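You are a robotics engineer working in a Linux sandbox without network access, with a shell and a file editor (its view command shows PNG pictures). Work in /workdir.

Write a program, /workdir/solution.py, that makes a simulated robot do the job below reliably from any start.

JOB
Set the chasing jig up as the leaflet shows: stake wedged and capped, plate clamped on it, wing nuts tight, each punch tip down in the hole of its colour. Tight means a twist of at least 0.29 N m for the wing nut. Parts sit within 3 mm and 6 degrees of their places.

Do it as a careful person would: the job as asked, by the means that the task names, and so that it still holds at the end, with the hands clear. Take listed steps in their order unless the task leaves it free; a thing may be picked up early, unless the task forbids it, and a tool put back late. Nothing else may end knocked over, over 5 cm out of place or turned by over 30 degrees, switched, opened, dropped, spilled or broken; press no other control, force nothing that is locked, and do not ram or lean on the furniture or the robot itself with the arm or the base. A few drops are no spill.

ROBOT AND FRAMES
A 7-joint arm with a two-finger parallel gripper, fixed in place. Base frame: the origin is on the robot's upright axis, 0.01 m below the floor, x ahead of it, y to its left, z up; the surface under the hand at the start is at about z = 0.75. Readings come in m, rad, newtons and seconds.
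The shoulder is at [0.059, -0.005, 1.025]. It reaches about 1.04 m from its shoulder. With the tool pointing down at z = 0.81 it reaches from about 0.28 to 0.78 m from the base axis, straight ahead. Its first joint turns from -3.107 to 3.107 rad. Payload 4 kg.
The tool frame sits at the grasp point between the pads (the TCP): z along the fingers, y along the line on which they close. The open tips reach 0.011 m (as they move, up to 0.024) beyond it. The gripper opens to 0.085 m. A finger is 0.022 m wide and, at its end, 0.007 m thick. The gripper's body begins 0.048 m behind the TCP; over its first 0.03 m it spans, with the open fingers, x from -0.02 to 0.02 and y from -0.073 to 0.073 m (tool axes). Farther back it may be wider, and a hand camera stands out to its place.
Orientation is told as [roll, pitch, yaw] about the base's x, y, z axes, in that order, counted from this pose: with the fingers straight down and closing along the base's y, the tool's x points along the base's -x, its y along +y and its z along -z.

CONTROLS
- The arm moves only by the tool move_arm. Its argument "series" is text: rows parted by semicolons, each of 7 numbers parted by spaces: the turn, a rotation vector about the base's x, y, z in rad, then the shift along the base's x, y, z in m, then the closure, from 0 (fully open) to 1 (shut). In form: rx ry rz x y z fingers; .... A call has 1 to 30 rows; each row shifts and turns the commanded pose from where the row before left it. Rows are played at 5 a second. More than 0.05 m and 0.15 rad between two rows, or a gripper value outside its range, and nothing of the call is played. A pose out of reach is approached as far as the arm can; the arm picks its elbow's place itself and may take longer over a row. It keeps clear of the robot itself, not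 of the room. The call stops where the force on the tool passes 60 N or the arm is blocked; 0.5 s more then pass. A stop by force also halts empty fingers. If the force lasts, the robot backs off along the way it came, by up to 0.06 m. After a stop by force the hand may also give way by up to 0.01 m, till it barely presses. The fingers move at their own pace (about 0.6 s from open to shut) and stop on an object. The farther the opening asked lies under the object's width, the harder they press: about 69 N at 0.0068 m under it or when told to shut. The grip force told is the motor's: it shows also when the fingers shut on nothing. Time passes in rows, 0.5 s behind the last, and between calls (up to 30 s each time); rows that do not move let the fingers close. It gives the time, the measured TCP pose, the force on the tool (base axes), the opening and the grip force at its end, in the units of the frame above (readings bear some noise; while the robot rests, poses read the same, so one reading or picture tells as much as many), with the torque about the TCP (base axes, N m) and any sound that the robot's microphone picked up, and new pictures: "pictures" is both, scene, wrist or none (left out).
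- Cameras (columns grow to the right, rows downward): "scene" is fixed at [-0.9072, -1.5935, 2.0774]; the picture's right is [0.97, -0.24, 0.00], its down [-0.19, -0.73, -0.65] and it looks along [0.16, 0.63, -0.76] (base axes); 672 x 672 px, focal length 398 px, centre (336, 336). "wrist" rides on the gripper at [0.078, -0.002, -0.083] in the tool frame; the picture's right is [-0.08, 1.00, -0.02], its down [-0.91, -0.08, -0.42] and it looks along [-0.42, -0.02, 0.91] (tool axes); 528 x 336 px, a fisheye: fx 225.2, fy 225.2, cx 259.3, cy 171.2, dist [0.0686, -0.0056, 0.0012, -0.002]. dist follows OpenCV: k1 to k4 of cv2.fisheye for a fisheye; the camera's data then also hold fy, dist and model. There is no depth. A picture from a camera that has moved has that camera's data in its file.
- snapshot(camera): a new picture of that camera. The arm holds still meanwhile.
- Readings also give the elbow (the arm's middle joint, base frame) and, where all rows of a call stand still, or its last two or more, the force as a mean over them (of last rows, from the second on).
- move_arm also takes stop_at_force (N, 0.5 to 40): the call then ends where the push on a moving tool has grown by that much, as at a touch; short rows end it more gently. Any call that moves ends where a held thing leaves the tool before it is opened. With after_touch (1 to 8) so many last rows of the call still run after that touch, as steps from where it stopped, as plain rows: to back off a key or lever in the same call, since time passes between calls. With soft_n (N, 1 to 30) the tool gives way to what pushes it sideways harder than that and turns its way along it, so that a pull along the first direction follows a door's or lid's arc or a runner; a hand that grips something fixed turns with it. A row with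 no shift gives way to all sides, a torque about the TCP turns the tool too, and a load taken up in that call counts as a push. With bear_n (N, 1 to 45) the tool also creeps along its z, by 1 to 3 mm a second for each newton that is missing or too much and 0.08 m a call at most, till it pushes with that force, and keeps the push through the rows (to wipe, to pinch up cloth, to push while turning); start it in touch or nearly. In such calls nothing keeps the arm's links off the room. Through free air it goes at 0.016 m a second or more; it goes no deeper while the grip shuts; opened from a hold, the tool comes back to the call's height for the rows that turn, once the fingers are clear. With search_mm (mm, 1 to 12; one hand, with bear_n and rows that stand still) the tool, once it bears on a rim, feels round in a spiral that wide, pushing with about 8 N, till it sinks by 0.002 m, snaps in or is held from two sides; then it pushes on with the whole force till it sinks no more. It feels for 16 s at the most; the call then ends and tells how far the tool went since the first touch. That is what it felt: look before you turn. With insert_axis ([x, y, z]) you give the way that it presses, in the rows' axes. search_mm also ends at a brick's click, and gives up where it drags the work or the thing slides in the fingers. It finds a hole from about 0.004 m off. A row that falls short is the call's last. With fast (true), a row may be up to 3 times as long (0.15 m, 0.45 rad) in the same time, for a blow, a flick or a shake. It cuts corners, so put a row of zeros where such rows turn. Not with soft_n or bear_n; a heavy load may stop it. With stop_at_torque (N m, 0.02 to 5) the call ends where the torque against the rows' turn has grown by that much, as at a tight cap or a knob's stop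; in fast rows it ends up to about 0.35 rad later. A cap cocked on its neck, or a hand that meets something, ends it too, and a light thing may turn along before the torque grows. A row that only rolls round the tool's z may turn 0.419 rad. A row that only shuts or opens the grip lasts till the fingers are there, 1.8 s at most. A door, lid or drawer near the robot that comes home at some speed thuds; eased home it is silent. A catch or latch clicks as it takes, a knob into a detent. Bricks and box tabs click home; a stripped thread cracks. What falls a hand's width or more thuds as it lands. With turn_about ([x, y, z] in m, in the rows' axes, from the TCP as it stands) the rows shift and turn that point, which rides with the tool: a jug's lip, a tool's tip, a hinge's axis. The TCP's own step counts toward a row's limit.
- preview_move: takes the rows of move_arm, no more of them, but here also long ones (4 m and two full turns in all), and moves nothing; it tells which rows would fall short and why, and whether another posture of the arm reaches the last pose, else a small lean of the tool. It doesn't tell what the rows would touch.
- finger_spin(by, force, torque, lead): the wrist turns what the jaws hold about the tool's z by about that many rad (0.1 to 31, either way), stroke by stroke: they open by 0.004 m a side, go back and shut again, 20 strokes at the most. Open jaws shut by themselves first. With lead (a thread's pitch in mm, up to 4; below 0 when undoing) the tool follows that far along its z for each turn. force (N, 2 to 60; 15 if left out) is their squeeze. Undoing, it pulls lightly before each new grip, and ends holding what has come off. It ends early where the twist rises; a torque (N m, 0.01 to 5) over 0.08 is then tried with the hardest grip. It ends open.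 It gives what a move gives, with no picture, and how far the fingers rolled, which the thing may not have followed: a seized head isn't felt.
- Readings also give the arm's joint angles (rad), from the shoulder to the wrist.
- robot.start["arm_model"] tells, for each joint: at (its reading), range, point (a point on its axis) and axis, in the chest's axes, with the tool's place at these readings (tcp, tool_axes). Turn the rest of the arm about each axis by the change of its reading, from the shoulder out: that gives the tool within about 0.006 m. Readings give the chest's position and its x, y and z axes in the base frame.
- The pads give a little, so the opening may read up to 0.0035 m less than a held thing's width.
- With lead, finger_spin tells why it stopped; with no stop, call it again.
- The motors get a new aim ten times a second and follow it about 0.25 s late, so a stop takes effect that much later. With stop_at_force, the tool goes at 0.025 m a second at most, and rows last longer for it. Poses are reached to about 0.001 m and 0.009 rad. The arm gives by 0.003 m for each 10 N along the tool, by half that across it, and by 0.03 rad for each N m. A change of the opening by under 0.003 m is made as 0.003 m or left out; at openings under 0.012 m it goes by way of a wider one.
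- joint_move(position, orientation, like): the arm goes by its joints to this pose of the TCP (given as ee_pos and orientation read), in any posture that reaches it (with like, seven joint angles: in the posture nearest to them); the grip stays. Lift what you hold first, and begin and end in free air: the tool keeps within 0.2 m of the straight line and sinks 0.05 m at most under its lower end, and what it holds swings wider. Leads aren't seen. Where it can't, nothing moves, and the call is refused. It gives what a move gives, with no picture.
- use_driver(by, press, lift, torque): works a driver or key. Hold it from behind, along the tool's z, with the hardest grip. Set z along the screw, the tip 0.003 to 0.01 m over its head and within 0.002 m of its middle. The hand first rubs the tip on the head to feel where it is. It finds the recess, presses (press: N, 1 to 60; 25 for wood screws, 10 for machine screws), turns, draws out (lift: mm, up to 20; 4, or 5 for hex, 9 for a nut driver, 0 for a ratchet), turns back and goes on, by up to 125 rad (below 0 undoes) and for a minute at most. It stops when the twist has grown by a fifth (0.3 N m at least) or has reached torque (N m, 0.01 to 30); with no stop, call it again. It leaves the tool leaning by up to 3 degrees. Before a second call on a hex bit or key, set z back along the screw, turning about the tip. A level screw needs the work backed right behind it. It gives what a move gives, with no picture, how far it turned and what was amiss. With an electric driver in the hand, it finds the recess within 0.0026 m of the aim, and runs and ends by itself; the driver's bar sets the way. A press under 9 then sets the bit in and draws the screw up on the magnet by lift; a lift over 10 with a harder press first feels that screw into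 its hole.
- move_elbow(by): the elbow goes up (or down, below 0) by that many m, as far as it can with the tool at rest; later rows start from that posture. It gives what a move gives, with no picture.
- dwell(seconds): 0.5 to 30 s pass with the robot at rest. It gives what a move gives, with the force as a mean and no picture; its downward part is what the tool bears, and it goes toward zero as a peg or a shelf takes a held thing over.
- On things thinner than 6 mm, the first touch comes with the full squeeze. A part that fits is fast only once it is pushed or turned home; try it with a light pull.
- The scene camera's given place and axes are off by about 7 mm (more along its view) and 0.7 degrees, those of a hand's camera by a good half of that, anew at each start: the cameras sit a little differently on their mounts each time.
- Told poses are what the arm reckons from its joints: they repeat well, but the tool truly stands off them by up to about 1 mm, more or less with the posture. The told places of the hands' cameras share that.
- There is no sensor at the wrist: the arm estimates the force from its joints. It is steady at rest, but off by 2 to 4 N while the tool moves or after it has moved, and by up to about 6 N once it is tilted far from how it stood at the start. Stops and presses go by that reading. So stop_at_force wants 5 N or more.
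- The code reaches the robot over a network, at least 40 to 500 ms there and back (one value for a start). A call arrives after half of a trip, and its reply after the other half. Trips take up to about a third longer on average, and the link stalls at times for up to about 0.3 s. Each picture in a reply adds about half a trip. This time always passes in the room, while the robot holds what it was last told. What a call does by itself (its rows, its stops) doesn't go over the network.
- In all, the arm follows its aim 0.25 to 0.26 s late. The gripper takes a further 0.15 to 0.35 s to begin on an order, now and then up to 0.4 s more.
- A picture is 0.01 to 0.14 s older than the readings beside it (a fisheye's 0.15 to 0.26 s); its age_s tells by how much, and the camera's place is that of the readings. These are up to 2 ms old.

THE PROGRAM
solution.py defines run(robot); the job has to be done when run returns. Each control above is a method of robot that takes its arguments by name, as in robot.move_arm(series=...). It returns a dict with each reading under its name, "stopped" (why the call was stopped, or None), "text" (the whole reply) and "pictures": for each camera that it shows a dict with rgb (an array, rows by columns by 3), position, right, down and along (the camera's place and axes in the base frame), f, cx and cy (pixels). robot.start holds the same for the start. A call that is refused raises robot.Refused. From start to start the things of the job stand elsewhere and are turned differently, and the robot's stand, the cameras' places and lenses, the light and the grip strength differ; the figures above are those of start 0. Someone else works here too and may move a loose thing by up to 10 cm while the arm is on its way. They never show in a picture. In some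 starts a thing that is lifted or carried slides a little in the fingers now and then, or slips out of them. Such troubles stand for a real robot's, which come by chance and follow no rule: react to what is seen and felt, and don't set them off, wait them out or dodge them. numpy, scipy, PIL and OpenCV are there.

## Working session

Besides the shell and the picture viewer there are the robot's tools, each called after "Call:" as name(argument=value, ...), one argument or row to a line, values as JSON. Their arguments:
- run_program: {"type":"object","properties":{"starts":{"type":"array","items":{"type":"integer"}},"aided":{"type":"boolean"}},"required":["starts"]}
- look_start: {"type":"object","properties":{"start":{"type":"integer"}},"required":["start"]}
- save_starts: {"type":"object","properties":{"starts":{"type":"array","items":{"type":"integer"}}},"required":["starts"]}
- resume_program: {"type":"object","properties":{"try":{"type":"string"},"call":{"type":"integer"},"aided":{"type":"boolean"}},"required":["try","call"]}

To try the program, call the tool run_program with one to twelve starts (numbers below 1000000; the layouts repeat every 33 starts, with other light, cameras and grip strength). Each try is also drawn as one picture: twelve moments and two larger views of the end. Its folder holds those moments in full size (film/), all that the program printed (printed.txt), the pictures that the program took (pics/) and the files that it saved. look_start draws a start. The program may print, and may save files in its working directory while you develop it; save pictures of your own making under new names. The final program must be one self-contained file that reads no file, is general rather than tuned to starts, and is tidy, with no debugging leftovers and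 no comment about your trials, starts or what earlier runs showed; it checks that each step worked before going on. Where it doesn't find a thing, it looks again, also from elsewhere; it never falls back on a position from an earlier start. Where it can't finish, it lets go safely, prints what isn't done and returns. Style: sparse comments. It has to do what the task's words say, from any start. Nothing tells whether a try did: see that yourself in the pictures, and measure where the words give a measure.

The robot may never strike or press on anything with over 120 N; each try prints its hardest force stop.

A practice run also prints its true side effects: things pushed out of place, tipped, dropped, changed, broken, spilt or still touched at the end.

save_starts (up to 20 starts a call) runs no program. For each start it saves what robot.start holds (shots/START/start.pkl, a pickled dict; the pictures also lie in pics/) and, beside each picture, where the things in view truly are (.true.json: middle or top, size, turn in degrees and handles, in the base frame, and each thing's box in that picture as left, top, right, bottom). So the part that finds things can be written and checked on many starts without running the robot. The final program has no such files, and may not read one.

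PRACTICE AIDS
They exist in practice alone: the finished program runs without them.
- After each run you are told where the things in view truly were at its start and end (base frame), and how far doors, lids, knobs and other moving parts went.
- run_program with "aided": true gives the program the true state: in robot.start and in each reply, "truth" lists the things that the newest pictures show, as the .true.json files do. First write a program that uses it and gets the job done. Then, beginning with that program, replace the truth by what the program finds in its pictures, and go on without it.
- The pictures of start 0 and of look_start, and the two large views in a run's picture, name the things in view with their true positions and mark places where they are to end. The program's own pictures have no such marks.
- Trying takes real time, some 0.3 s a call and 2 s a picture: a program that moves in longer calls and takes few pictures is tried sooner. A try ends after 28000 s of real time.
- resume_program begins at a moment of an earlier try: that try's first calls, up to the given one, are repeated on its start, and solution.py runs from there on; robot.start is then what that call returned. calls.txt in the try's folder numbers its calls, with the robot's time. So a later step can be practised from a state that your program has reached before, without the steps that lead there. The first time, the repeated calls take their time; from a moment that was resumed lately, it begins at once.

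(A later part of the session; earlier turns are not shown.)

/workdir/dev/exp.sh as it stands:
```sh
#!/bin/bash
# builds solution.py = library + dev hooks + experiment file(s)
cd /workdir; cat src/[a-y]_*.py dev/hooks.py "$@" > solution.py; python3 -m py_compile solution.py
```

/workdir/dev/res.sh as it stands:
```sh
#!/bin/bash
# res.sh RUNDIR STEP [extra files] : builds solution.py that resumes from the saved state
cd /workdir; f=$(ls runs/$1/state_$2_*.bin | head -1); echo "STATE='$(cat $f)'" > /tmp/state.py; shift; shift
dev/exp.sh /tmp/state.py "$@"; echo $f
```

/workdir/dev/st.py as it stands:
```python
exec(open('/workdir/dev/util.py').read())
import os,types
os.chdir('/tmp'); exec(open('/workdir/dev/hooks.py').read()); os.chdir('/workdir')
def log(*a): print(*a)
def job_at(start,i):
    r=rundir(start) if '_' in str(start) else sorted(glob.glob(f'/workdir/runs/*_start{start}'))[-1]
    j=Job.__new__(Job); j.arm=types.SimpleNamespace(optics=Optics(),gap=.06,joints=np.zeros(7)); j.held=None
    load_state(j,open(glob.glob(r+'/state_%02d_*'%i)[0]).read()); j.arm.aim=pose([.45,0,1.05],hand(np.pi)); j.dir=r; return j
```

```bash
cd /workdir && cat src/j_job.py; cat dev/hooks.py dev/inject.py
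```

```text
# ---------------------------------------------------------------- the job

STAKE_SEAT, WEDGE_SEAT, CAP_SEAT, PLATE_SEAT, PUNCH_SEAT = 32, -19, 96, 112.5, BOARD_TOP
DOG_TOP, HUB = POST_TOP + 9.8, 14.8
# The twist to aim at and the least to accept, in N m; both allow for the error of the torque reading.
TWIST, TIGHT = 0.6, 0.45
TRIES = 10


class Job(Handler):
    def seat(self, x, y, z, frame=np.eye(4)):
        return self.bench.jig @ frame @ pose(np.array([x, y, z]) * JIG.mm)

    def nearest(self, things, kind, T):
        things = [thing for thing in things if thing.kind is kind]
        if not things:
            self.survey()
            raise Trouble(f"no {kind.name} was found")
        return min(things, key=lambda thing: norm(thing.middle - T[:3, 3]))

    def fetch(self, thing, goals, way=-EZ):
        """Takes a thing in a grasp that suits one of the goals, and gives that goal."""
        for _ in range(4):
            self.inspect(thing)
            move = self.plan(thing, goals, way)
            if not move:
                self.drag(thing)
                continue
            grasp, target, final = move
            self.take(thing, grasp)
            if final:
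                return target
            self.set_down(target)
        raise Trouble(f"the {thing.kind.name} could not be taken the right way")

    def confirm(self, thing, goal):
        """Checks that a thing sits in its place, with further looks if the first leaves doubt."""
        bench, view = self.bench, self.arm.look()
        for _ in range(3):
            score, seen = refined(thing.kind, [goal], [view], unhidden(bench.others(thing)))
            log('confirm', thing.kind.name, round(score, 2), ((seen.T - goal)[:3, 3] / MM).round(1), terr(Thing(thing.kind, goal)))  #D
            draw(view, [Thing(thing.kind, goal)])  #D
            if score > 0.45 and norm((seen.T - goal)[:3, 3]) < 0.003:
                thing.T = goal
                return bench.file(thing, bench.placed)
            self.shunned.append(view.tool)
            view = self.look_at(apply(goal, thing.kind.middle), (0.19, 0.24), lambda ray: 8 * (ray[2] + 0.75) ** 2, thing)
        raise Trouble(f"the {thing.kind.name} is not in its place")

    def fit_part(self, kind, goals, depth):
        self.fit_thing(self.nearest(self.bench.loose, kind, goals[0]), goals, depth)

    def fit_thing(self, thing, goals, depth):
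        goal = self.fetch(thing, goals)
        self.insert(goal, -EZ, depth * JIG.mm)
        self.let_go()
        self.confirm(thing, goal)

    def push(self, thing, options, past, force):
        """Pushes a thing with the side of the shut fingers; an option is a cost, the point to end at, and the way."""
        arm, moves = self.arm, []
        for (cost, end, way), yaw, tilt in itertools.product(options, (0, np.pi), np.arange(-10, 41, 10) * DEG):
            R = rot(EZ * bearing(way)) @ rot(-EY * tilt) @ hand(yaw)
            T = pose(end - R @ [0.011 * np.sign(R[:, 0] @ way), 0, tip_reach(0)], R)
            cost += abs(tilt - (10 * DEG if thing.kind is WEDGE else 0)) * 3 + self.dislike(T)
            moves.append((cost, [(shifted(T, way * by), 0, 1) for by in (0.004, -0.026)], (T, way)))
        _, move = self.terrain(thing).cheapest(moves)
        if not move:
            raise Trouble(f"there is no room to push the {thing.kind.name}")
        T, way = move
        arm.jaws(0)
        self.travel(shifted(T, -way * 0.026), T)
        arm.settle(shifted(T, -way * 0.025))
        left = arm.press(T, way, force, past, 0.002)
        log('pushed', thing.kind.name, round(left / MM, 1), arm.force, 'lean', round(lean(T) / DEG))  #D
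        arm.move(-way * 0.015)
        arm.move(EZ * 0.04)
        arm.jaws(0.06)
        return left

    def stake(self):
        self.fit_part(STAKE, spun(self.seat(0, 0, STAKE_SEAT), (0, np.pi)), BLOCK_TOP - STAKE_SEAT)

    def feed_wedge(self):
        goal, way = self.seat(-34, 0, SLOT_FLOOR + 1), self.bench.jig[:3, 0]
        wedge = self.nearest(self.bench.loose, WEDGE, goal)
        self.fetch(wedge, [goal], way)
        self.insert(goal, unit(way - 0.035 * EZ), 66 * JIG.mm)
        self.let_go()
        self.bench.file(wedge, self.bench.placed)

    def drive_wedge(self):
        goal = self.seat(WEDGE_SEAT, 0, SLOT_FLOOR)
        wedge = self.nearest(self.bench.placed, WEDGE, goal)
        if abs(self.push(wedge, [(0, apply(goal, np.array([-60.5, 0, 9]) * JIG.mm), goal[:3, 0])], 0.012, 9)) > 0.0045:
            raise Trouble("the wedge did not go home")
        self.confirm(wedge, goal)

    def cap(self):
        self.fit_part(CAP, spun(self.seat(0, 0, CAP_SEAT), ALL_ROUND), 9)

    def lay_plate(self):
        goals = spun(self.seat(0, 0, PLATE_SEAT), ALL_ROUND)
        plate = self.nearest(self.bench.loose, PLATE, goals[0])
        goal = self.fetch(plate, goals)
        self.carry(shifted(goal, EZ * 0.05), goal)
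        keep_case(self, self.arm.look())  #D
        log('plate', terr(Thing(PLATE, self.arm.tool @ self.held.hold)), self.arm.gap, self.arm.tool[:3, 2])  #D
        self.check_grip()
        left = self.arm.press(self.held.tool_for(goal), -EZ, 6, 0.0)
        log('plate down', round(left / MM, 1), self.arm.force)  #D
        if left > 0.012:
            raise Trouble("the plate did not come down on the cap")
        self.let_go()
        self.bench.file(plate, self.bench.placed)

    def centre_plate(self):
        bench, goal = self.bench, self.seat(0, 0, PLATE_SEAT)
        plate = self.nearest(bench.placed, PLATE, goal)
        for tolerance in np.array([1.2, 1.4, 1.6, 2, 2.4]) * MM:
            self.arm.jaws(OPEN)
            view = self.look_down(goal[:3, 3], (0.22, 0.26))
            score, seen = refined(PLATE, [shifted(goal, by) for by in (ORIGIN, *lifted(circle(0.006, n=6), 0))],
                                  [view], unhidden(bench.others(plate)))
            off, plate.T = (seen.T - goal)[:3, 3], seen.T
            log('plate at', round(score, 2), (off / MM).round(1), terr(seen))  #D
            if score < 0.5:
                break
            if norm(off) < tolerance:
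                return
            nudges = [(20 * (1 + unit(off) @ way), goal[:3, 3] + (EZ * 11 - way * 79.2) * JIG.mm, way) for way in ANY]
            self.push(plate, nudges, 0, 8)
        raise Trouble("the plate is not centred")

    def dog(self, post):
        self.fit_part(DOG, [self.seat(STUD, 0, POST_TOP, post)], STUD_TOP - POST_TOP)

    def nut_on_stud(self, nut, view, post):
        """Sees how a nut on its stud is turned, and gives its height above the dog."""
        seat, keep = self.seat(STUD, 0, DOG_TOP, post), unhidden(self.bench.others(nut))
        poses = [Fit(NUT.shape, [view], lambda x: seat @ flat(x[:3], x[3]), [0, 0, height, yaw],
                     [0.0002, 0.0002, 0.004, 0.2], (6, 4, 3, 2), keep).T
                 for height in (0, 0.004, 0.008) for yaw in ALL_ROUND[:12]]
        (support, _, colour), T = max(((agreement(NUT.shape, T, [view], keep), T) for T in poses), key=lambda pair: pair[0][0])
        score = support + 0.25 * min(colour[0] - colour[1], 1)
        log('on stud', round(score, 2), ((T - seat)[:3, 3] / MM).round(1), terr(Thing(NUT, T)))  #D
        draw(view, [Thing(NUT, T)])  #D
        if score < 0.48:
            raise Trouble("the wing nut is not seen on its stud")
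        nut.T = T
        return (T - seat)[2, 3]

    def start_nut(self, post):
        goals = spun(self.seat(STUD, 0, STUD_TOP - 4, post), ALL_ROUND)
        nut = self.nearest(self.bench.loose, NUT, goals[0])
        self.fetch(nut, goals)
        self.insert(min(goals, key=lambda T: abs(posture(self.held.tool_for(T))[6] - 1.5)), -EZ, 4 * JIG.mm)
        self.arm.twist(-np.pi, bear_n=4, stop_at_torque=0.5)
        self.let_go()
        self.nut_on_stud(nut, self.arm.look(), post)
        self.bench.file(nut, self.bench.placed)

    def tighten_nut(self, post):
        """Turns a nut by its hub in half turns; once it bites, the pads' edges drive the wings."""
        arm, wide = self.arm, 39 * NUT.mm + 0.012
        spot = self.seat(STUD, 0, DOG_TOP + 3, post)[:3, 3] + EZ * tip_reach(HUB * NUT.mm)
        nut = self.nearest(self.bench.placed, NUT, pose(spot))
        first = (yaw_of(nut.T) - bearing(spot)) % np.pi
        T = pose(spot, hand(bearing(spot) + np.pi / 2 + first))
        arm.jaws(wide)
        self.travel(shifted(T, EZ * 0.03), T)
        self.nut_on_stud(nut, arm.look(), post)
        idle = [arm.torque]
        if abs(nut.T[:3, 0] @ T[:3, 0]) > 0.2 or not arm.line(T, stop_at_force=9):
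            raise Trouble("the fingers did not get round the wing nut")
        for stroke in [first] + [np.pi] * 20:
            arm.settle(pose(spot, hand(bearing(-arm.tool[:3, 0]))))
            idle.append(arm.torque)
            arm.jaws(0.004)
            free = arm.twist(-stroke, stop_at_torque=0.4)
            log('stroke', round(stroke, 1), free, round(arm.torque - np.mean(idle), 2), round(arm.gap / MM, 1), arm.joints[[0, 6]])  #D
            if not free or arm.torque > np.mean(idle) + 0.35:
                break
            arm.jaws(wide)
            arm.twist(np.pi)
        twists = [0, 0]
        while min(twists[-2:]) < TWIST and len(twists) < 26:
            arm.twist(-3 * DEG)
            twists.append(arm.torque - np.mean(idle))
        log('twists', np.round(twists, 2))  #D
        borne = arm.torque
        arm.jaws(wide)
        borne -= arm.torque
        log('borne', round(borne, 2))  #D
        arm.move(EZ * 0.03)
        if self.nut_on_stud(nut, arm.look(), post) > 0.004 + self.leniency / 40 or borne < TIGHT:
            raise Trouble("the wing nut is not tight")
        print(f"Wing nut tightened with {borne:.2f} N m.")

    def punch(self, hole):
        goals = spun(self.seat(*HOLES[hole], PUNCH_SEAT), ALL_ROUND)
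        punch = self.nearest([thing for thing in self.bench.loose if thing.hole == hole], PUNCH, goals[0])
        self.fit_thing(punch, goals, RACK_TOP - PUNCH_SEAT)

    def review(self):
        goal = self.seat(0, 0, PLATE_SEAT)
        self.arm.jaws(OPEN)
        self.look_down(goal[:3, 3], (0.26, 0.3, 0.22))
        self.confirm(self.nearest(self.bench.placed, PLATE, goal), goal)

    def steps(self):
        steps = [("find the jig", self.find_jig), ("find the parts", self.survey), ("set the stake", self.stake),
                 ("feed the wedge", self.feed_wedge), ("drive the wedge", self.drive_wedge), ("cap the stake", self.cap),
                 ("lay the plate", self.lay_plate), ("centre the plate", self.centre_plate)]
        steps += [(f"set dog {i}", functools.partial(self.dog, post)) for i, post in enumerate(POSTS, 1)]
        for i, post in enumerate(POSTS, 1):
            steps += [(f"start wing nut {i}", functools.partial(self.start_nut, post)),
                      (f"tighten wing nut {i}", functools.partial(self.tighten_nut, post))]
        steps += [(f"rack punch {i + 1}", functools.partial(self.punch, i)) for i in range(len(HOLES))]
        return steps + [("check the clamped plate", self.review)]

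    def attempt(self, step):
        """Does a step, and after a trouble puts things straight and does it again."""
        trouble, self.shunned = None, []
        for failures in range(TRIES):
            self.leniency = 0.02 * failures
            try:
                if self.held:
                    self.put_back()
                if isinstance(trouble, Gone):
                    self.find_again(trouble.thing)
                if self.bench and failures in (3, 6):
                    self.survey()
                return step()
            except Trouble as error:
                trouble = error
                log('TROUBLE', error)  #D
        raise trouble

    def withdraw(self):
        """Sets down whatever is held, and lifts the hand clear."""
        arm = self.arm
        if self.held:
            with contextlib.suppress(Trouble):
                self.put_back()
        if self.held:
            arm.move(-EZ * (arm.tool[2, 3] - self.bench.z), stop_at_force=6)
            self.let_go()
        if self.bench:
            arm.line(above(arm.aim, self.bench.z + 0.28))


def run(robot):
    robot = Spy(robot)  #D
    job = Job(robot)
    steps = job.steps()
    steps = dev_begin(job, steps)  #D
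    try:
        while steps:
            dev_step(job, steps)  #D
            job.attempt(steps[0][1])
            del steps[0]
        print("The chasing jig is set up.")
    except Exception as trouble:
        log(traceback.format_exc(-2))  #D
        print(f"Stopped because {trouble}. Not done: {', '.join(name for name, _ in steps)}.")
    job.withdraw()
    dev_end(job)  #D

# ---- dev hooks
import pickle, time
np.set_printoptions(precision=4,suppress=True,linewidth=200)
_log=open('log.txt','w'); _calls=[0]; _truth=[None]
def log(*a): print('[%d]'%_calls[0],*a,file=_log,flush=True)
class Spy:
    def __init__(s,r): s._r=r; s.start=r.start if 'wrist' in r.start['pictures'] else dict(r.start,pictures=r.snapshot(camera='wrist')['pictures']); s.Refused=r.Refused; s._f=open('trace.txt','w'); _truth[0]=r.start.get('truth')
    def __getattr__(s,n):
        f=getattr(s._r,n)
        def g(**k):
            _calls[0]+=1
            try: d=f(**k)
            except s.Refused as e:
                print(_calls[0],n,'REFUSED',e,file=s._f,flush=True); raise
            if d.get('truth'): _truth[0]=d['truth']
            o={a:b for a,b in k.items() if a!='series'}
            if 'series' in k:
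                r=np.array([[float(x) for x in row.split()] for row in k['series'].split(';')]); o['n']=len(r); o['d']=(r[:,3:6].sum(0)*1000).round(1).tolist(); o['g']=round(float(85*(1-r[-1,6])),1)
            skip=('text','truth','pictures','chest position','chest axes','elbow','wrist','scene','time')
            print(_calls[0],n,o,'->',' '.join(f'{a[:12]}={b}' for a,b in d.items() if a not in skip and b is not None),file=s._f,flush=True)
            return d
        return g
_look=Arm.look
def _saved_look(self):
    v=_look(self); v.n=_calls[0]
    w=dict(self.reply['pictures']['wrist']); w['png']=cv2.imencode('.png',w.pop('rgb'))[1]
    pickle.dump(dict(w=w,tool=v.tool,gap=v.gap,mount=v.optics.mount.copy(),green=v.optics.green,truth=self.reply.get('truth')),open('v%04d.pkl'%_calls[0],'wb'))
    return v
Arm.look=_saved_look
def truth(name): return [t for t in _truth[0] or [] if name in t['name']]
def tr(name,near=None):
    L=truth(name)
    if near is not None and L: L=[min(L,key=lambda t:norm(np.array(t['centre'])-near))]
    return [(t['centre'],t['yaw'],t['tilt'],t['foot_top_z']) for t in L]
TN={'keeper':'keeper','stake':'steel','wedge':'wedge','cap':'cap','plate':'plate','dog':'dog','wing nut':'nut','punch stand':'stand','punch':'banded'}
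def terr(t):
    L=[x for x in _truth[0] or [] if TN[t.kind.name] in x['name']]
    if not L: return ''
    x=min(L,key=lambda x:norm(x['centre']-t.middle)); y=yaw_of(t.T) if abs(t.T[2,2])>.7 else bearing(t.T[:3,2])
    return '| err %s yaw %.1f tilt %s %s'%(((t.middle-x['centre'])*1000).round(1),wrap(y-x['yaw']*DEG,np.pi/2)/DEG,x['tilt'],x['name'][:3] if t.kind is PUNCH else '')
def describe(t): return 'rest %d/%d'%(round(np.arccos(np.clip(t.T[2,2],-1,1))/DEG),0 if upright(t.T) else round(np.arctan2(t.T[2,1],-t.T[2,0])/DEG))
def draw(view,things):
    pickle.dump((JIG.mm/MM,[(t.kind.name,t.T) for t in things]),open('d%04d.pkl'%view.n,'wb'))
import zlib,base64,traceback
def save_state(job,i):
    b=job.bench; th=lambda L:[(t.kind.name,{k:v for k,v in vars(t).items() if k!='kind'}) for t in L]
    d=dict(i=i,s=JIG.mm/MM,optics=vars(job.arm.optics),closure=job.arm.closure,job={k:v for k,v in vars(job).items() if k not in('arm','bench','views','held')},
        bench={k:v for k,v in vars(b).items() if k not in('grid','placed','loose')},placed=th(b.placed),loose=th(b.loose),
        views=[({k:x for k,x in vars(v).items() if k in('told','tool','gap','focal','centre','lens','n')},cv2.imencode('.jpg',v.rgb.astype(np.uint8))[1]) for v in job.views])
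    open('state_%02d_%d.bin'%(i,_calls[0]),'wb').write(base64.b64encode(zlib.compress(pickle.dumps(d))))
def load_state(job,text):
    d=pickle.loads(zlib.decompress(base64.b64decode(text))); K={k.name:k for k in KINDS}
    for k in KINDS: k.resize(d['s'])
    def th(L):
        out=[Thing(K[n],v['T']) for n,v in L]
        for t,(n,v) in zip(out,L): vars(t).update(v)
        return out
    vars(job.arm.optics).update(d['optics']); job.arm.closure=d['closure']; vars(job).update(d['job'])
    job.bench=Bench.__new__(Bench); job.bench.grid=level_grid(d['bench']['jig'][:3,3],0.85,CELL); vars(job.bench).update(d['bench']); job.bench.placed=th(d['placed']); job.bench.loose=th(d['loose']); job.views=[]
    for a,j in d['views']:
        v=View.__new__(View); vars(v).update(a); v.rgb=cv2.imdecode(j,1).astype(np.float32); v.optics=job.arm.optics; job.views.append(v)
    if 'ring_colours' in d['job']:
        job.bench.ring_colours=unit(np.array(d['job']['ring_colours']))
        for t in job.bench.loose:
            if t.kind is PUNCH: t.hole=job.bench.hole_for(t,job.views)
    if 'odd' not in d['bench']: job.bench.chart(job.views)
    return d['i']
STATE=None

def keep_case(job,view):
    h=job.held
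    pickle.dump(dict(s=JIG.mm/MM,kind=h.thing.kind.name,hold=h.hold,ref=getattr(h,'ref',None),n=view.n,others=[(t.kind.name,t.T) for t in job.bench.others(h.thing)]),open('c%04d.pkl'%view.n,'wb'))
LAST=99
def dev_begin(job,steps):
    return steps[:LAST][load_state(job,STATE) if STATE else 0:]
def dev_step(job,steps):
    i=[n for n,_ in job.steps()].index(steps[0][0])
    if i==1: log('jig',job.bench.jig[:3,3],yaw_of(job.bench.jig)/DEG,JIG.mm/MM)
    if i>1: save_state(job,i)
    log('=====',i,steps[0][0],'t',job.arm.reply['time'],'cpu',round(time.process_time()))
def dev_end(job):
    log('===== end t',job.arm.reply['time'])
    if _truth[0] and job.bench:
        with contextlib.suppress(Trouble):
            job.arm.jaws(OPEN); job.look_down(apply(job.bench.jig,[0,-.03,.1]),(.3,))
        for t in job.bench.placed[1:]: log('END',t.kind.name,terr(t))

# practice only: lets go of parts on their way, to exercise the recovery
_carry=Handler.carry; _attempt=Job.attempt; _inj=dict(todo=False,rng=None,skip=()); TRIES=7
DROP=(STAKE,WEDGE,CAP,PLATE,DOG,NUT,PUNCH)
def _drop_carry(self,*targets):
    arm,th=self.arm,self.held.thing
    rng=_inj['rng']=_inj['rng'] or np.random.default_rng(int(JIG.mm*1e9)%9973)
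    T=self.held.tool_for(targets[0]); final=norm(T[:2,3]-self.bench.jig[:2,3])<0.22 and T[2,3]>self.bench.z+0.06
    if _inj['todo'] and th.kind in DROP and (final or rng.random()<.6):
        A,stops,B=self.route(T,[self.held.tool_for(x) for x in targets[1:]],self.terrain(th))
        if stops:
            _inj['todo']=False; u=rng.random(); way=unit((T-A)[:3,3]*[1,1,0])*0.01
            if u<.3: P=between(arm.aim,A,.005); arm.line(P[int(np.sqrt(u/.3)*(len(P)-1))]); way=way*0
            else:
                arm.line(A); Q=np.array([arm.joints]+list(stops)); f=((u-.3)/.7)**1.5*.85*len(stops)
                for q in list(Q[1:int(f)+1])+[Q[int(f)]+(f%1)*(Q[int(f)+1]-Q[int(f)])]: arm.swing(q)
            c=arm.closure; S=arm.aim; w=S[:3,:3]@rng.normal(0,[.02,.04,.02]); arm.closure=max(0,1-(arm.gap+(.03 if th.kind is PLATE else .012))/OPEN)
            arm.play([shifted(turned(S,w*k,S[:3,3]),(way+EZ*.003)*k) for k in (1,2,3,4)]); arm.play([arm.aim]*2); arm.closure=c; arm.play([arm.aim])
            log('INJECT',th.kind.name,round(u,2)); raise Trouble('injected')
    _carry(self,*targets)
def _go_on(self,step):
    name=getattr(step,'func',step).__name__
    if name in _inj['skip']+('tighten_nut','review'): return
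    _inj['todo']=True
    try: _attempt(self,step)
    except Trouble as e:
        key={'stake':'steel','feed_wedge':'wedge','drive_wedge':'wedge','lay_plate':'plate','centre_plate':'plate','start_nut':'nut','punch':'banded'}.get(name,name)
        self.withdraw(); self.arm.robot.snapshot(camera='scene')
        log('FAILED',name,e,[(apply(inv(self.bench.jig),c).round(3).tolist(),t) for c,_,t,_ in tr(key)])
        order=['stake','feed_wedge','drive_wedge','cap','lay_plate','centre_plate']
        _inj['skip']+=('drive_wedge',) if 'wedge' in name else tuple(order) if name in order else (name,)+('start_nut',)*(name=='dog') if name!='punch' else ()
Handler.carry=_drop_carry; Job.attempt=_go_on
```

```bash
cd /workdir && ls runs | tail -30; ls runs/071_start3066 | head -50; cat dev/lg.sh dev/sum.sh dev/rep.py; sed -n 78,90p runs/066_start3066/calls.txt | cut -c1-200; cat /tmp/a.py; df -h . | tail -1
```

```text
065_start3046
065_start3047
065_start3048
065_start3049
065_start3050
065_start3051
065_start3052
065_start3053
065_start3054
065_start3055
066_start3056
066_start3058
066_start3059
066_start3060
066_start3061
066_start3062
066_start3063
066_start3064
066_start3065
066_start3066
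066_start3067
066_start3068
067_start3059
068_start3066
069_start3066
070_start3066
071_start3066
072_start3067
073_start3065
074_start3065
calls.txt
film
film.png
log.txt
pics
printed.txt
solution.py
state_03_54.bin
trace.txt
v0003.pkl
v0005.pkl
v0007.pkl
v0014.pkl
v0021.pkl
v0024.pkl
v0026.pkl
v0028.pkl
v0030.pkl
v0032.pkl
v0034.pkl
v0036.pkl
v0038.pkl
v0040.pkl
v0042.pkl
v0044.pkl
v0046.pkl
v0048.pkl
v0050.pkl
v0052.pkl
v0054.pkl
v0058.pkl
v0060.pkl
v0062.pkl
v0064.pkl
v0066.pkl
v0068.pkl
v0072.pkl
v0075.pkl
v0080.pkl
#!/bin/bash
# lg.sh RUNDIR from to [width]
awk -F'[][]' -v a=$2 -v b=$3 '$2>=a && $2<=b' /workdir/runs/$1/log.txt | grep -v "stroke" | sed 's/np.float64//g;s/np.int64//g' | cut -c1-${4:-150}
#!/bin/bash
# sum.sh RUNNUMBER : troubles and last step of each start
for d in /workdir/runs/$(printf %03d $1)_start*; do echo "## $(basename $d): $(grep "] =====" $d/log.txt | tail -1 | cut -c1-70)"; grep -E "TROUBLE|DROPPED|SLID|searched|Error|again${2:+|$2}" $d/log.txt | cut -c1-150 | head -${3:-14}; done
def rep(f,*pairs):
    f='/workdir/'+(f if '/' in f else 'src/'+f); s=open(f).read()
    for a,b in zip(pairs[::2],pairs[1::2]):
        assert s.count(a)==1,(f,s.count(a),a)
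        s=s.replace(a,b)
    open(f,'w').write(s)
def cut(f,a,b,new):
    """replace from the start of a up to the start of b (None: the end)"""
    f='/workdir/'+(f if '/' in f else 'src/'+f); s=open(f).read()
    assert s.count(a)==1,(f,s.count(a),a)
    i=s.index(a); j=s.index(b,i+1) if b else len(s)
    open(f,'w').write(s[:i]+new+s[j:])
78 192.1 s move_arm
79 193.4 s move_arm
80 199.5 s move_arm
81 201.7 s joint_move
82 202.9 s move_arm
83 204.5 s move_arm
84 211.0 s joint_move
85 211.9 s move_arm
86 215.9 s joint_move
87 216.8 s move_arm
88 218.8 s joint_move
89 219.6 s move_arm
90 229.5 s joint_move
exec(open('/workdir/dev/st.py').read())
for run,i,kind,ns in (('71_3066',3,WEDGE,(66,68)),('74_3065',15,NUT,(48,50)),('72_3067',6,PLATE,(61,65,69))):
    j=job_at(run,i); b=j.bench; V=[loadview(j.dir+'/v%04d.pkl'%n) for n in ns]; j.shunned=[]
    if kind is PLATE: b.loose=[t for t in b.loose if t.kind is not PLATE]+[Thing(PLATE,pose([0.2,0.54,b.z]))]
    th=[t for t in b.loose if t.kind is kind][0]; print(describe(th),th.middle)
    th.T=b.sightings(th,V if kind is PLATE else V[:1],th.middle,0.04,0.7)[0].T; keep=unhidden(b.others(th)); b.chart(V[:1],False)
    if kind is not PLATE:
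        print([(describe(t),round(s,2)) for s,t in (refined(kind,[T],V,keep) for T in lookalikes(th))]); th.T=refined(kind,lookalikes(th),V,keep)[1].T
    goals,way={WEDGE:([j.seat(-34,0,45)],b.jig[:3,0]),PLATE:(spun(j.seat(0,0,PLATE_SEAT),ALL_ROUND),-EZ),NUT:(spun(j.seat(STUD,0,STUD_TOP-3,POSTS[2]),ALL_ROUND),-EZ)}[kind]
    for k in range(4):
        t0=time.time(); m=j.plan(th,goals,way)
        if not m: print('none'); break
        print(round(time.time()-t0),'s lean',round(lean(m[0].tool)/DEG),round(lean(m[1]@inv(m[0].hold))/DEG),inv(m[0].hold)[:3,3],m[2])
        if m[2]: break
        th.T=resting(kind,m[1][:3,:3],np.r_[apply(m[1],kind.middle)[:2],b.z]); th.moves+=1
        if th.T[2,2]>.8: th.T=resting(kind,rot(EZ*yaw_of(th.T)),th.spot)
/dev/vda        252G   14G   68G  18% /
```

```bash
cd /workdir && dev/lg.sh 071_start3066 48 85 170; sed -n 128,142p runs/071_start3066/calls.txt; grep -c REFUSED runs/071_start3066/trace.txt; grep REFUSED runs/071_start3066/trace.txt | cut -c1-60; cat dev/st.py
```

```text
[54] stock [('plate', (1.27)), ('keeper', (1.23)), ('punch stand', (1.12)), ('punch', (1)), ('punch', (2)), ('punch', (0)), ('punch', (3)), ('cap', (1.42)), ('dog', (1.18
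[58] far 58
[60] far 60
[62] far 62
[64] far 64
[75] close [66, 68, 72, 75]
[75] [{'name': 'pale wedge', 'centre': [-0.007, 0.69, 0.745], 'size': [0.011, 0.116, 0.019], 'yaw': 47.0, 'tilt': 90, 'foot_top_z': [0.739, 0.751]}]
[77] ===== end t 398.5
[80] END stake | err [ 0.4 -0.2 -0.1] yaw 0.8 tilt 0 
128 308.8 s joint_move
129 309.6 s move_arm
130 313.1 s joint_move
131 313.9 s move_arm
132 316.9 s joint_move
133 317.7 s move_arm
134 351.2 s joint_move
135 354.6 s joint_move
136 355.4 s move_arm
137 356.3 s move_arm
138 358.3 s joint_move
139 359.1 s move_arm
140 361.5 s joint_move
141 362.3 s move_arm
142 364.7 s joint_move
6
8 joint_move REFUSED it found no way there; nothing moved
10 joint_move REFUSED it found no way there; nothing moved
12 joint_move REFUSED it found no way there; nothing moved
15 joint_move REFUSED it found no way there; nothing moved
17 joint_move REFUSED it found no way there; nothing moved
19 joint_move REFUSED it found no way there; nothing moved
exec(open('/workdir/dev/util.py').read())
import os,types
os.chdir('/tmp'); exec(open('/workdir/dev/hooks.py').read()); os.chdir('/workdir')
def log(*a): print(*a)
def job_at(start,i):
    r=rundir(start) if '_' in str(start) else sorted(glob.glob(f'/workdir/runs/*_start{start}'))[-1]
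    j=Job.__new__(Job); j.arm=types.SimpleNamespace(optics=Optics(),gap=.06,joints=np.zeros(7)); j.held=None
    load_state(j,open(glob.glob(r+'/state_%02d_*'%i)[0]).read()); j.arm.aim=pose([.45,0,1.05],hand(np.pi)); j.dir=r; return j
```

```bash
cd /workdir && echo "LAST=5" > /tmp/l.py && dev/res.sh 071_start3066 03 /tmp/l.py
```

```text
runs/071_start3066/state_03_54.bin
```

Call:
resume_program(
  try="071_start3066",
  call=133,
  aided=true,
)

```text
start 3066: the program ran to its end; ended at 635 s after 157 calls; force stops 0; side effects: none; picture: runs/075_start3066/film.png
truly, at the start (base frame, m): round steel stake middle [0.305, 0.654, 0.775], turned 67.0 degrees; pale wedge middle [-0.096, 0.755, 0.749], turned -19.0 degrees; leather cap middle [0.057, 0.773, 0.748], turned -29.0 degrees; fish scale plate middle [0.04, 0.593, 0.748], turned 51.0 degrees; clamp dog middle [0.532, 0.219, 0.744], turned -99.0 degrees; clamp dog middle [0.295, 0.204, 0.744], turned 46.0 degrees; clamp dog middle [0.399, 0.306, 0.744], turned 151.0 degrees; red banded punch middle [0.578, 0.344, 0.791], turned 32.0 degrees; yellow banded punch middle [0.646, 0.297, 0.791], turned 105.0 degrees; green banded punch middle [0.612, 0.321, 0.791], turned 103.0 degrees; blue banded punch middle [0.544, 0.367, 0.791], turned 43.0 degrees; wing nut middle [0.694, 0.183, 0.747], turned 58.0 degrees
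truly, at the end (base frame, m): round steel stake middle [0.246, 0.448, 0.806], turned 134.0 degrees; pale wedge middle [0.234, 0.436, 0.791], turned -45.0 degrees; leather cap middle [0.057, 0.773, 0.748], turned -29.0 degrees; fish scale plate middle [0.04, 0.593, 0.748], turned 51.0 degrees; clamp dog middle [0.532, 0.219, 0.744], turned -99.0 degrees; clamp dog middle [0.295, 0.204, 0.744], turned 46.0 degrees; clamp dog middle [0.399, 0.306, 0.744], turned 151.0 degrees; red banded punch middle [0.578, 0.344, 0.791], turned 32.0 degrees; blue banded punch middle [0.544, 0.367, 0.791], turned 43.0 degrees; wing nut middle [0.533, 0.125, 0.747], turned 108.0 degrees; wing nut middle [0.463, 0.129, 0.747], turned -13.0 degrees; punch stand middle [0.595, 0.332, 0.764], turned -35.0 degrees; leaflet middle [0.526, 0.702, 0.881], turned -50.0 degrees; stake keeper middle [0.171, 0.733, 0.758], turned 7.0 degrees
The chasing jig is set up.
```

```bash
cd /workdir && dev/lg.sh 075_start3066 0 200 190; dev/lg.sh 072_start3067 45 52 100; grep -c REFUSED runs/072_start3067/trace.txt;  grep REFUSED runs/072_start3067/trace.txt | cut -c1-20; tail -1 runs/072_start3067/calls.txt; tail -1 runs/072_start3067/trace.txt | cut -c1-30;  grep REFUSED runs/074_start3065/trace.txt | cut -c1-20; tail -1 runs/074_start3065/calls.txt; tail -1 runs/074_start3065/trace.txt | cut -c1-30; ls runs/072_start3067/state* runs/074_start3065/state*
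```

```text
[0] ===== 3 feed the wedge t 313.8 cpu 1
[4] sighted wedge 0.04 1.24 rest 90/90 0 | err [ 0.  -0.4  0.7] yaw 0.4 tilt 90 
[6]   alike [('rest 90/90', (1.24)), ('rest 0/0', (0.99)), ('rest 0/0', (0.83))]
[6]   slant rest 90/90 | err [-0.  -0.7  0.7] yaw 0.5 tilt 90 
[6] plan wedge inf
[6]   detour stood 13.01
[6]   detour laid 3.25
[9] hover wedge 1.27 [-0.3  0.2  0. ] | err [-0.3 -0.5  0.7] yaw 0.4 tilt 90 
[12] gripped wedge 1.5 59.6 lean 0
[13] ref [-0.2 -0.4  0. ] | err [ 0.4 -0.6  0.6] yaw -38.3 tilt 90 
[21] reseat wedge 1.71 1.74 [-0.5 -0.4 -1. ] [-0.  -0.5  0.1] | err [ 0.4 -0.1  0.5] yaw -24.5 tilt 90  gap 1.5
[22] set down -0.0
[26] sighted wedge 0.04 1.27 rest 90/90 0 | err [ 1.  -0.7  0.7] yaw 0.3 tilt 90 
[30]   alike [('rest 90/90', (1.3)), ('rest 0/0', (1.07)), ('rest 0/0', (0.92))]
[30]   slant rest 90/90 | err [ 0.1 -1.   0.7] yaw 0.2 tilt 90 
[30] plan wedge inf
[30]   detour stood 6.71
[37] hover wedge 1.18 [1.2 0.5 0. ] | err [ 1.3 -0.5  0.7] yaw 0.3 tilt 90 
[40] gripped wedge 1.5 59.1 lean 30
[41] ref [ 0.1 -0.  -0.1] | err [ 0.8 -0.7  0.7] yaw -2.5 tilt 90 
[49] reseat wedge 1.32 1.4 [ 0.4 -0.  -1.3] [0.  0.  0.1] | err [ 0.9 -0.6  0.6] yaw -0.1 tilt 91  gap 1.2
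[50] set down 0.8
[61]   alike [('rest 90/-180', (1.05)), ('rest 90/-180', (1.05)), ('rest 90/-180', (1.05))]
[61]   slant rest 90/-180 | err [-0.4 -0.4  0.9] yaw 0.0 tilt 90 
[61] plan wedge inf
[61]   detour stood 3.19
[67] hover wedge 1.32 [ 0.8 -0.3 -0. ] | err [ 0.4 -0.7  0.9] yaw -5.1 tilt 90 
[70] gripped wedge 1.2 60.0 lean 10
[71] ref [-0.2 -0.1 -0. ] | err [ 0.2 -0.8  1. ] yaw 0.7 tilt 90 
[79] reseat wedge 1.61 1.77 [-0.2 -0.6 -3.6] [0.2 0.5 0. ] | err [ 0.4 -1.4  1.2] yaw 0.1 tilt 90  gap 1.2
[81] set down 1.2
[92]   alike [('rest 90/180', (1.09)), ('rest 90/180', (1.09)), ('rest 90/180', (1.09))]
[92]   slant rest 90/180 | err [ 0.  -0.1  1.3] yaw -1.0 tilt 90 
[92] plan wedge inf
[92]   detour righted 5.27
[98] hover wedge 1.23 [0.9 0.5 0. ] | err [0.9 0.4 1.3] yaw 0.5 tilt 90 
[101] gripped wedge 0.1 59.8 lean 70
[102] ref [-0.1  0.  -0.4] | err [1.1 0.3 1.3] yaw 0.0 tilt 90 
[110] reseat wedge 1.59 1.62 [ 0.2 -0.4 -0.3] [ 0.  -0.3  0. ] | err [-0.6  0.3  0.4] yaw 0.2 tilt 0  gap 0.1
[111] set down 0.5
[113] TROUBLE the wedge could not be taken the right way
[117] sighted wedge 0.04 1.25 rest 90/90 0 | err [ 4.1  0.3 -3.3] yaw -0.2 tilt 0 
[119]   alike [('rest 0/0', (1.22)), ('rest 90/90', (1.03)), ('rest 0/0', (0.96))]
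[119]   slant rest 0/0 | err [ 0.3 -0.3  0.4] yaw 0.1 tilt 0 
[119] plan wedge 0.67
[125] hover wedge 1.29 [ 0.1 -0.3  0. ] | err [ 0.4 -0.7  0.4] yaw 0.1 tilt 0 
[128] gripped wedge 0.1 59.9 lean 0
[129] ref [-0.1  0.2  0. ] | err [ 0.3 -0.4  0.6] yaw 0.2 tilt 0 
[137] reseat wedge 1.79 1.87 [-0.3 -0.6 -1.5] [ 0.  -0.9  0.1] | err [-0.4 -1.2 -0. ] yaw -0.0 tilt 0  gap 0.1
[137] jig shift [ 0.2 -0.4  0. ] 0.97
[140] pressed -1.9 [ 0.9  1.7 -0.1] [ 0.2 -0.2 -1.3]
[142] ===== 4 drive the wedge t 605.8 cpu 20
[148] pushed wedge -0.7 [-1.1 -1.7 -1.5] lean 10
[152] confirm wedge 0.83 [-0.4  1.   0. ] | err [-0.6 -1.1  0.5] yaw -0.2 tilt 1 
[153] ===== end t 628.1
[157] END stake | err [ 0.4 -0.2 -0.1] yaw 0.8 tilt 0 
[157] END wedge | err [-0.6 -1.1  0.5] yaw -0.2 tilt 1 
[49] stock [('punch stand', (1.0)), ('punch', (3)), ('punch', (2)), ('punch', (1)), ('punch', (0)), 
3
11 joint_move REFUSE
13 joint_move REFUSE
15 joint_move REFUSE
238 590.7 s move_arm
77 move_arm {'pictures': 'wris
643 1341.2 s move_arm
58 move_arm {'pictures': 'wris
runs/072_start3067/state_06_49.bin
runs/074_start3065/state_15_37.bin
```

```bash
cd /workdir && echo "LAST=8" > /tmp/l.py && dev/res.sh 072_start3067 06 /tmp/l.py
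```

```text
runs/072_start3067/state_06_49.bin
```

Call:
resume_program(
  try="072_start3067",
  call=210,
  aided=true,
)

```text
start 3067: the program ran to its end; ended at 929 s after 131 calls; force stops 0; side effects: none; picture: runs/076_start3067/film.png
truly, at the start (base frame, m): round steel stake middle [0.55, 0.373, 0.779], turned -120.0 degrees; pale wedge middle [0.035, 0.694, 0.749], turned 139.0 degrees; leather cap middle [0.342, 0.809, 0.747], turned 156.0 degrees; fish scale plate middle [0.127, 0.534, 0.747], turned -29.0 degrees; clamp dog middle [0.401, 0.121, 0.743], turned -140.0 degrees; clamp dog middle [0.671, 0.304, 0.743], turned -56.0 degrees; clamp dog middle [0.63, -0.039, 0.743], turned -74.0 degrees; red banded punch middle [0.566, 0.2, 0.796], turned 18.0 degrees; yellow banded punch middle [0.584, 0.157, 0.796], turned -123.0 degrees; green banded punch middle [0.603, 0.113, 0.796], turned 116.0 degrees; blue banded punch middle [0.621, 0.07, 0.796], turned -149.0 degrees; wing nut middle [0.473, 0.103, 0.746], turned 3.0 degrees; wing nut middle [0.219, 0.289, 0.746], turned -142.0 degrees; wing nut middle [0.545, 0.444, 0.746], turned -51.0 degrees
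truly, at the end (base frame, m): pale wedge middle [0.328, 0.354, 0.798], turned -54.0 degrees; fish scale plate middle [0.344, 0.365, 0.872], turned -52.0 degrees; clamp dog middle [0.401, 0.121, 0.743], turned -140.0 degrees; clamp dog middle [0.671, 0.304, 0.743], turned -56.0 degrees; clamp dog middle [0.63, -0.039, 0.743], turned -74.0 degrees; red banded punch middle [0.566, 0.2, 0.796], turned 18.0 degrees; yellow banded punch middle [0.584, 0.157, 0.796], turned -123.0 degrees; green banded punch middle [0.603, 0.113, 0.796], turned 116.0 degrees; blue banded punch middle [0.621, 0.07, 0.796], turned -149.0 degrees; wing nut middle [0.473, 0.103, 0.746], turned 3.0 degrees; wing nut middle [0.219, 0.289, 0.746], turned -142.0 degrees; wing nut middle [0.545, 0.444, 0.746], turned -51.0 degrees; punch stand middle [0.594, 0.135, 0.765], turned -67.0 degrees; stake keeper middle [0.287, 0.592, 0.759], turned -64.0 degrees
The chasing jig is set up.
```

```bash
cd /workdir && dev/lg.sh 076_start3067 0 300 170; echo "LAST=17" > /tmp/l.py && dev/res.sh 074_start3065 15 /tmp/l.py
```

```text
[0] ===== 6 lay the plate t 506.2 cpu 1
[17] stock [('punch stand', (1.0)), ('punch', (3)), ('punch', (2)), ('punch', (1)), ('punch', (0)), ('keeper', (0.82)), ('dog', (1.19)), ('dog', (1.05)), ('wing nut', (0.
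[17] TROUBLE no plate was found
[34] stock [('punch stand', (1.08)), ('punch', (3)), ('punch', (2)), ('punch', (1)), ('punch', (0)), ('keeper', (0.76)), ('dog', (1.11)), ('dog', (1.08)), ('dog', (0.89))
[34] TROUBLE no plate was found
[50] stock [('punch stand', (1.04)), ('punch', (3)), ('punch', (2)), ('punch', (1)), ('punch', (0)), ('plate', (0.64)), ('keeper', (0.49)), ('dog', (1.18)), ('dog', (1.12
[50] TROUBLE no plate was found
[67] stock [('punch stand', (1.04)), ('punch', (3)), ('punch', (2)), ('punch', (1)), ('punch', (0)), ('keeper', (0.67)), ('dog', (1.17)), ('dog', (1.08)), ('dog', (0.94))
[84] stock [('punch stand', (1.08)), ('punch', (3)), ('punch', (2)), ('punch', (1)), ('punch', (0)), ('plate', (0.6)), ('keeper', 0.46), ('dog', (1.19)), ('dog', (1.13)),
[84] TROUBLE no plate was found
[90]   propped 1.12 rest 21/0 3 True True | err [-0.4  1.4 -0.6] yaw 35.7 tilt 21 
[90]   propped 0.62 rest 24/0 2 True True | err [-3.5  5.7  1.7] yaw 35.5 tilt 21 
[90] sighted plate 0.04 1.0 rest 21/0 3 | err [-0.4  1.4 -0.6] yaw 35.7 tilt 21 
[96]   propped 1.12 rest 21/0 3 True True | err [-0.4  1.5 -0.7] yaw 32.1 tilt 21 
[96]   propped 0.77 rest 24/0 -2 True True | err [-5.9  4.5 -1.9] yaw 33.2 tilt 21 
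[96] sighted plate 0.04 1.0 rest 21/0 3 | err [-0.4  1.5 -0.7] yaw 32.1 tilt 21 
[96] plan plate 3.58
[99] hover plate 1.21 [-0.5 -0.2  0. ] | err [-1.   1.3 -0.7] yaw 31.3 tilt 21 
[101] gripped plate 1.3 64.5 lean 36
[109] plate | err [ 1.4  5.  -0. ] yaw 28.5 tilt 1  0.0024 [-0.7354  0.5868 -0.3389]
[110] plate down 0.3 [ 1.6  0.5 -3.4]
[113] ===== 7 centre the plate t 900.9 cpu 170
[117] plate at 1.02 [-1.8 -4.9 -0. ] | err [-0.9  0.6 -0.2] yaw -1.7 tilt 0 
[122] pushed plate -1.3 [-2.  -2.4 -0.5] lean 0
[128] plate at 1.01 [ 0.4 -0.8 -0. ] | err [-0.6  1.7 -0.2] yaw -1.7 tilt 0 
[129] ===== end t 927.0
[131] END stake 
[131] END wedge | err [-2.   1.  -1.8] yaw 0.3 tilt 2 
[131] END cap | err [-1.   0.5  0.3] yaw 39.3 tilt 0 
[131] END plate | err [-0.6  1.7 -0.2] yaw -1.7 tilt 0 
runs/074_start3065/state_15_37.bin
```

Call:
resume_program(
  try="074_start3065",
  call=622,
  aided=true,
)

```text
start 3065: the program ran to its end; ended at 1637 s after 190 calls; force stops 0; side effects: none; picture: runs/077_start3065/film.png
truly, at the start (base frame, m): round steel stake middle [0.808, -0.227, 0.778], turned 117.0 degrees; pale wedge middle [0.83, -0.002, 0.749], turned 116.0 degrees; leather cap middle [0.851, -0.119, 0.748], turned -147.0 degrees; fish scale plate middle [0.605, -0.005, 0.748], turned -51.0 degrees; clamp dog middle [0.345, -0.179, 0.744], turned -38.0 degrees; clamp dog middle [0.259, -0.5, 0.744], turned 135.0 degrees; clamp dog middle [0.289, -0.402, 0.744], turned 155.0 degrees; red banded punch middle [0.311, -0.595, 0.794], turned 150.0 degrees; yellow banded punch middle [0.438, -0.552, 0.794], turned -64.0 degrees; green banded punch middle [0.396, -0.567, 0.794], turned -137.0 degrees; blue banded punch middle [0.353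, -0.581, 0.794], turned 8.0 degrees; wing nut middle [0.185, -0.612, 0.747], turned -173.0 degrees; wing nut middle [0.172, -0.409, 0.747], turned -180.0 degrees; wing nut middle [0.36, -0.49, 0.747], turned 87.0 degrees; punch stand middle [0.374, -0.574, 0.765], turned -161.0 degrees
truly, at the end (base frame, m): pale wedge middle [0.45, -0.247, 0.796], turned -138.0 degrees; fish scale plate middle [0.463, -0.262, 0.866], turned -86.0 degrees; clamp dog middle [0.528, -0.335, 0.881], turned -48.0 degrees; clamp dog middle [0.367, -0.28, 0.881], turned -168.0 degrees; clamp dog middle [0.494, -0.167, 0.881], turned 72.0 degrees; red banded punch middle [0.311, -0.595, 0.794], turned 150.0 degrees; yellow banded punch middle [0.438, -0.552, 0.794], turned -64.0 degrees; green banded punch middle [0.396, -0.567, 0.794], turned -137.0 degrees; blue banded punch middle [0.353, -0.581, 0.794], turned 8.0 degrees; wing nut middle [0.365, -0.281, 0.897], turned 85.0 degrees; wing nut middle [0.494, -0.167, 0.897], turned -62.0 degrees; wing nut middle [0.529, -0.336, 0.897], turned -83.0 degrees; stake keeper middle [0.73, -0.156, 0.759], turned -135.0 degrees; leaflet middle [0.785, -0.464, 0.878], turned -140.0 degrees; punch stand middle [0.374, -0.574, 0.765], turned -161.0 degrees
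Wing nut tightened with 0.72 N m.
The chasing jig is set up.
```

```bash
cd /workdir && dev/lg.sh 077_start3065 0 300 170
```

```text
[0] ===== 15 start wing nut 3 t 1279.5 cpu 1
[3] sighted wing nut 0.04 1.07 rest 180/0 0 
[5]   alike [('rest 180/0', (1.02)), ('rest 0/0', (0.57)), ('rest 121/0', (0.34))]
[5]   slant rest 180/0 
[5] plan wing nut inf
[5]   detour laid 5.48
[11] hover wing nut 1.0 [ 0.9 -1.7  0. ] 
[15] touch -0.8 [ 0.6 -0.5 -0.3]
[16] gripped wing nut -0.2 69.6 lean 40
[17] ref [-0.   0.2  0. ] | err [ 0.7 -1.  -0.6] yaw -0.4 tilt 180 
[25] reseat wing nut 1.34 1.24 [-0.  -0.1 -0.1] [-0.   1.7  0. ] | err [-0.9 -0.6 -1.3] yaw 0.1 tilt 90  gap 0.0
[27] set down 1.8
[32] sighted wing nut 0.04 1.03 rest 121/0 0 | err [-0.1  0.3 -1.8] yaw -0.4 tilt 121 
[34] sighted wing nut 0.04 1.04 rest 121/0 0 | err [ 0.   0.5 -1.8] yaw -0.3 tilt 121 
[38]   alike [('rest 121/0', (0.97)), ('rest 90/1', (0.81)), ('rest 90/-16', (0.74))]
[38]   slant rest 121/0 | err [ 0.2  0.5 -1.8] yaw -0.3 tilt 121 
[38] plan wing nut inf
[38]   detour laid 1.3
[42] hover wing nut 1.04 [ 0.7 -0.2 -0. ] | err [ 0.9  0.3 -1.8] yaw 0.1 tilt 121 
[45] gripped wing nut 0.2 69.9 lean 0
[46] ref [0.3 0.6 0. ] | err [ 0.1  1.3 -1.8] yaw -0.5 tilt 121 
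[54] reseat wing nut 1.62 1.62 [-0.1 -0.   0.7] [ 0.  -0.9 -0. ] | err [-0.4  0.4 -1.7] yaw -1.3 tilt 90  gap 0.2
[55] set down -0.0
[61] sighted wing nut 0.04 1.02 rest 90/17 0 | err [ 1.3  0.5 -1. ] yaw -0.3 tilt 90 
[63]   alike [('rest 90/17', (1.0)), ('rest 90/1', (0.83)), ('rest 121/0', (0.64))]
[63]   slant rest 90/17 | err [ 1.   0.4 -1. ] yaw -0.4 tilt 90 
[63] plan wing nut inf
[63]   detour righted 4.91
[68] hover wing nut 1.01 [ 0.5 -0.2  0. ] | err [ 1.5  0.3 -1. ] yaw -4.5 tilt 90 
[72] touch -0.5 [0.8 0.3 0.8]
[73] gripped wing nut 1.1 69.7 lean 10
[74] ref [ 0.4 -0.4 -0.1] | err [ 0.7 -0.3  0.1] yaw 0.7 tilt 90 
[82] reseat wing nut 1.53 1.57 [-1.  -0.4 -3.9] [ 0.   1.5 -0. ] | err [-0.6 -0.5 -0.7] yaw 3.4 tilt 24  gap 1.1
[84] set down 1.6
[90] sighted wing nut 0.04 0.91 rest 0/0 0 | err [-0.7  0.2 -1.5] yaw 0.1 tilt 0 
[92]   alike [('rest 0/0', (0.99)), ('rest 90/0', (0.58)), ('rest 90/-16', (0.55))]
[92]   slant rest 0/0 | err [-0.5 -0.1 -1.5] yaw -0.2 tilt 0 
[92] plan wing nut 0.02
[96] hover wing nut 1.12 [ 0.1 -0.4  0. ] | err [-0.4 -0.5 -1.5] yaw 0.1 tilt 0 
[99] gripped wing nut -0.2 69.2 lean 0
[100] ref [-0.4  0.2 -0. ] | err [-0.2 -0.1 -1.2] yaw -0.3 tilt 0 
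[108] reseat wing nut 1.63 1.62 [-0.4 -0.3 -0.2] [-0.  -0.5  0. ] | err [ 0.1  0.9 -1.8] yaw 0.5 tilt 0  gap 0.0
[108] jig shift [-0.2  0.2  0. ] 0.67
[111] pressed -2.3 [ 0.3  0.5 -2.3] [ 2.5 -1.3 -3. ]
[115] on stud 0.87 [-0.  -0.   7.4] | err [ 0.1 -0.7 -1.8] yaw -0.2 tilt 0 
[115] ===== 16 tighten wing nut 3 t 1493.8 cpu 14
[119] on stud 0.79 [0.3 0.2 7.1] | err [ 0.4 -0.4 -2. ] yaw -0.2 tilt 0 
[183] twists [ 0.    0.    0.18 -0.03  0.19  0.23  0.4   0.48  0.48  0.44  0.64  0.7 ]
[184] borne 0.72
[186] on stud 0.81 [ 0.1 -0.1  0. ] | err [ 0.3 -0.7 -2.2] yaw 0.7 tilt 0 
[187] ===== end t 1632.0
[190] END stake 
[190] END wedge | err [-0.5  0.3 -2.8] yaw -0.4 tilt 2 
[190] END cap 
[190] END plate | err [-0.3  0.4 -1.7] yaw 37.6 tilt 0 
[190] END dog | err [-0.1  0.1 -1.7] yaw -0.4 tilt 0 
[190] END dog | err [-0.3 -1.4 -1.7] yaw -0.4 tilt 0 
[190] END dog | err [-0.4 -1.4 -1.7] yaw -0.4 tilt 0 
[190] END wing nut | err [-0.1 -0.  -2.2] yaw 34.6 tilt 0 
[190] END wing nut | err [ 0.1 -0.  -2.2] yaw 43.6 tilt 0 
[190] END wing nut | err [ 0.3 -0.7 -2.2] yaw 0.7 tilt 0 
```

```bash
cd /workdir && dev/exp.sh dev/inject.py
```

```text
(no output)
```

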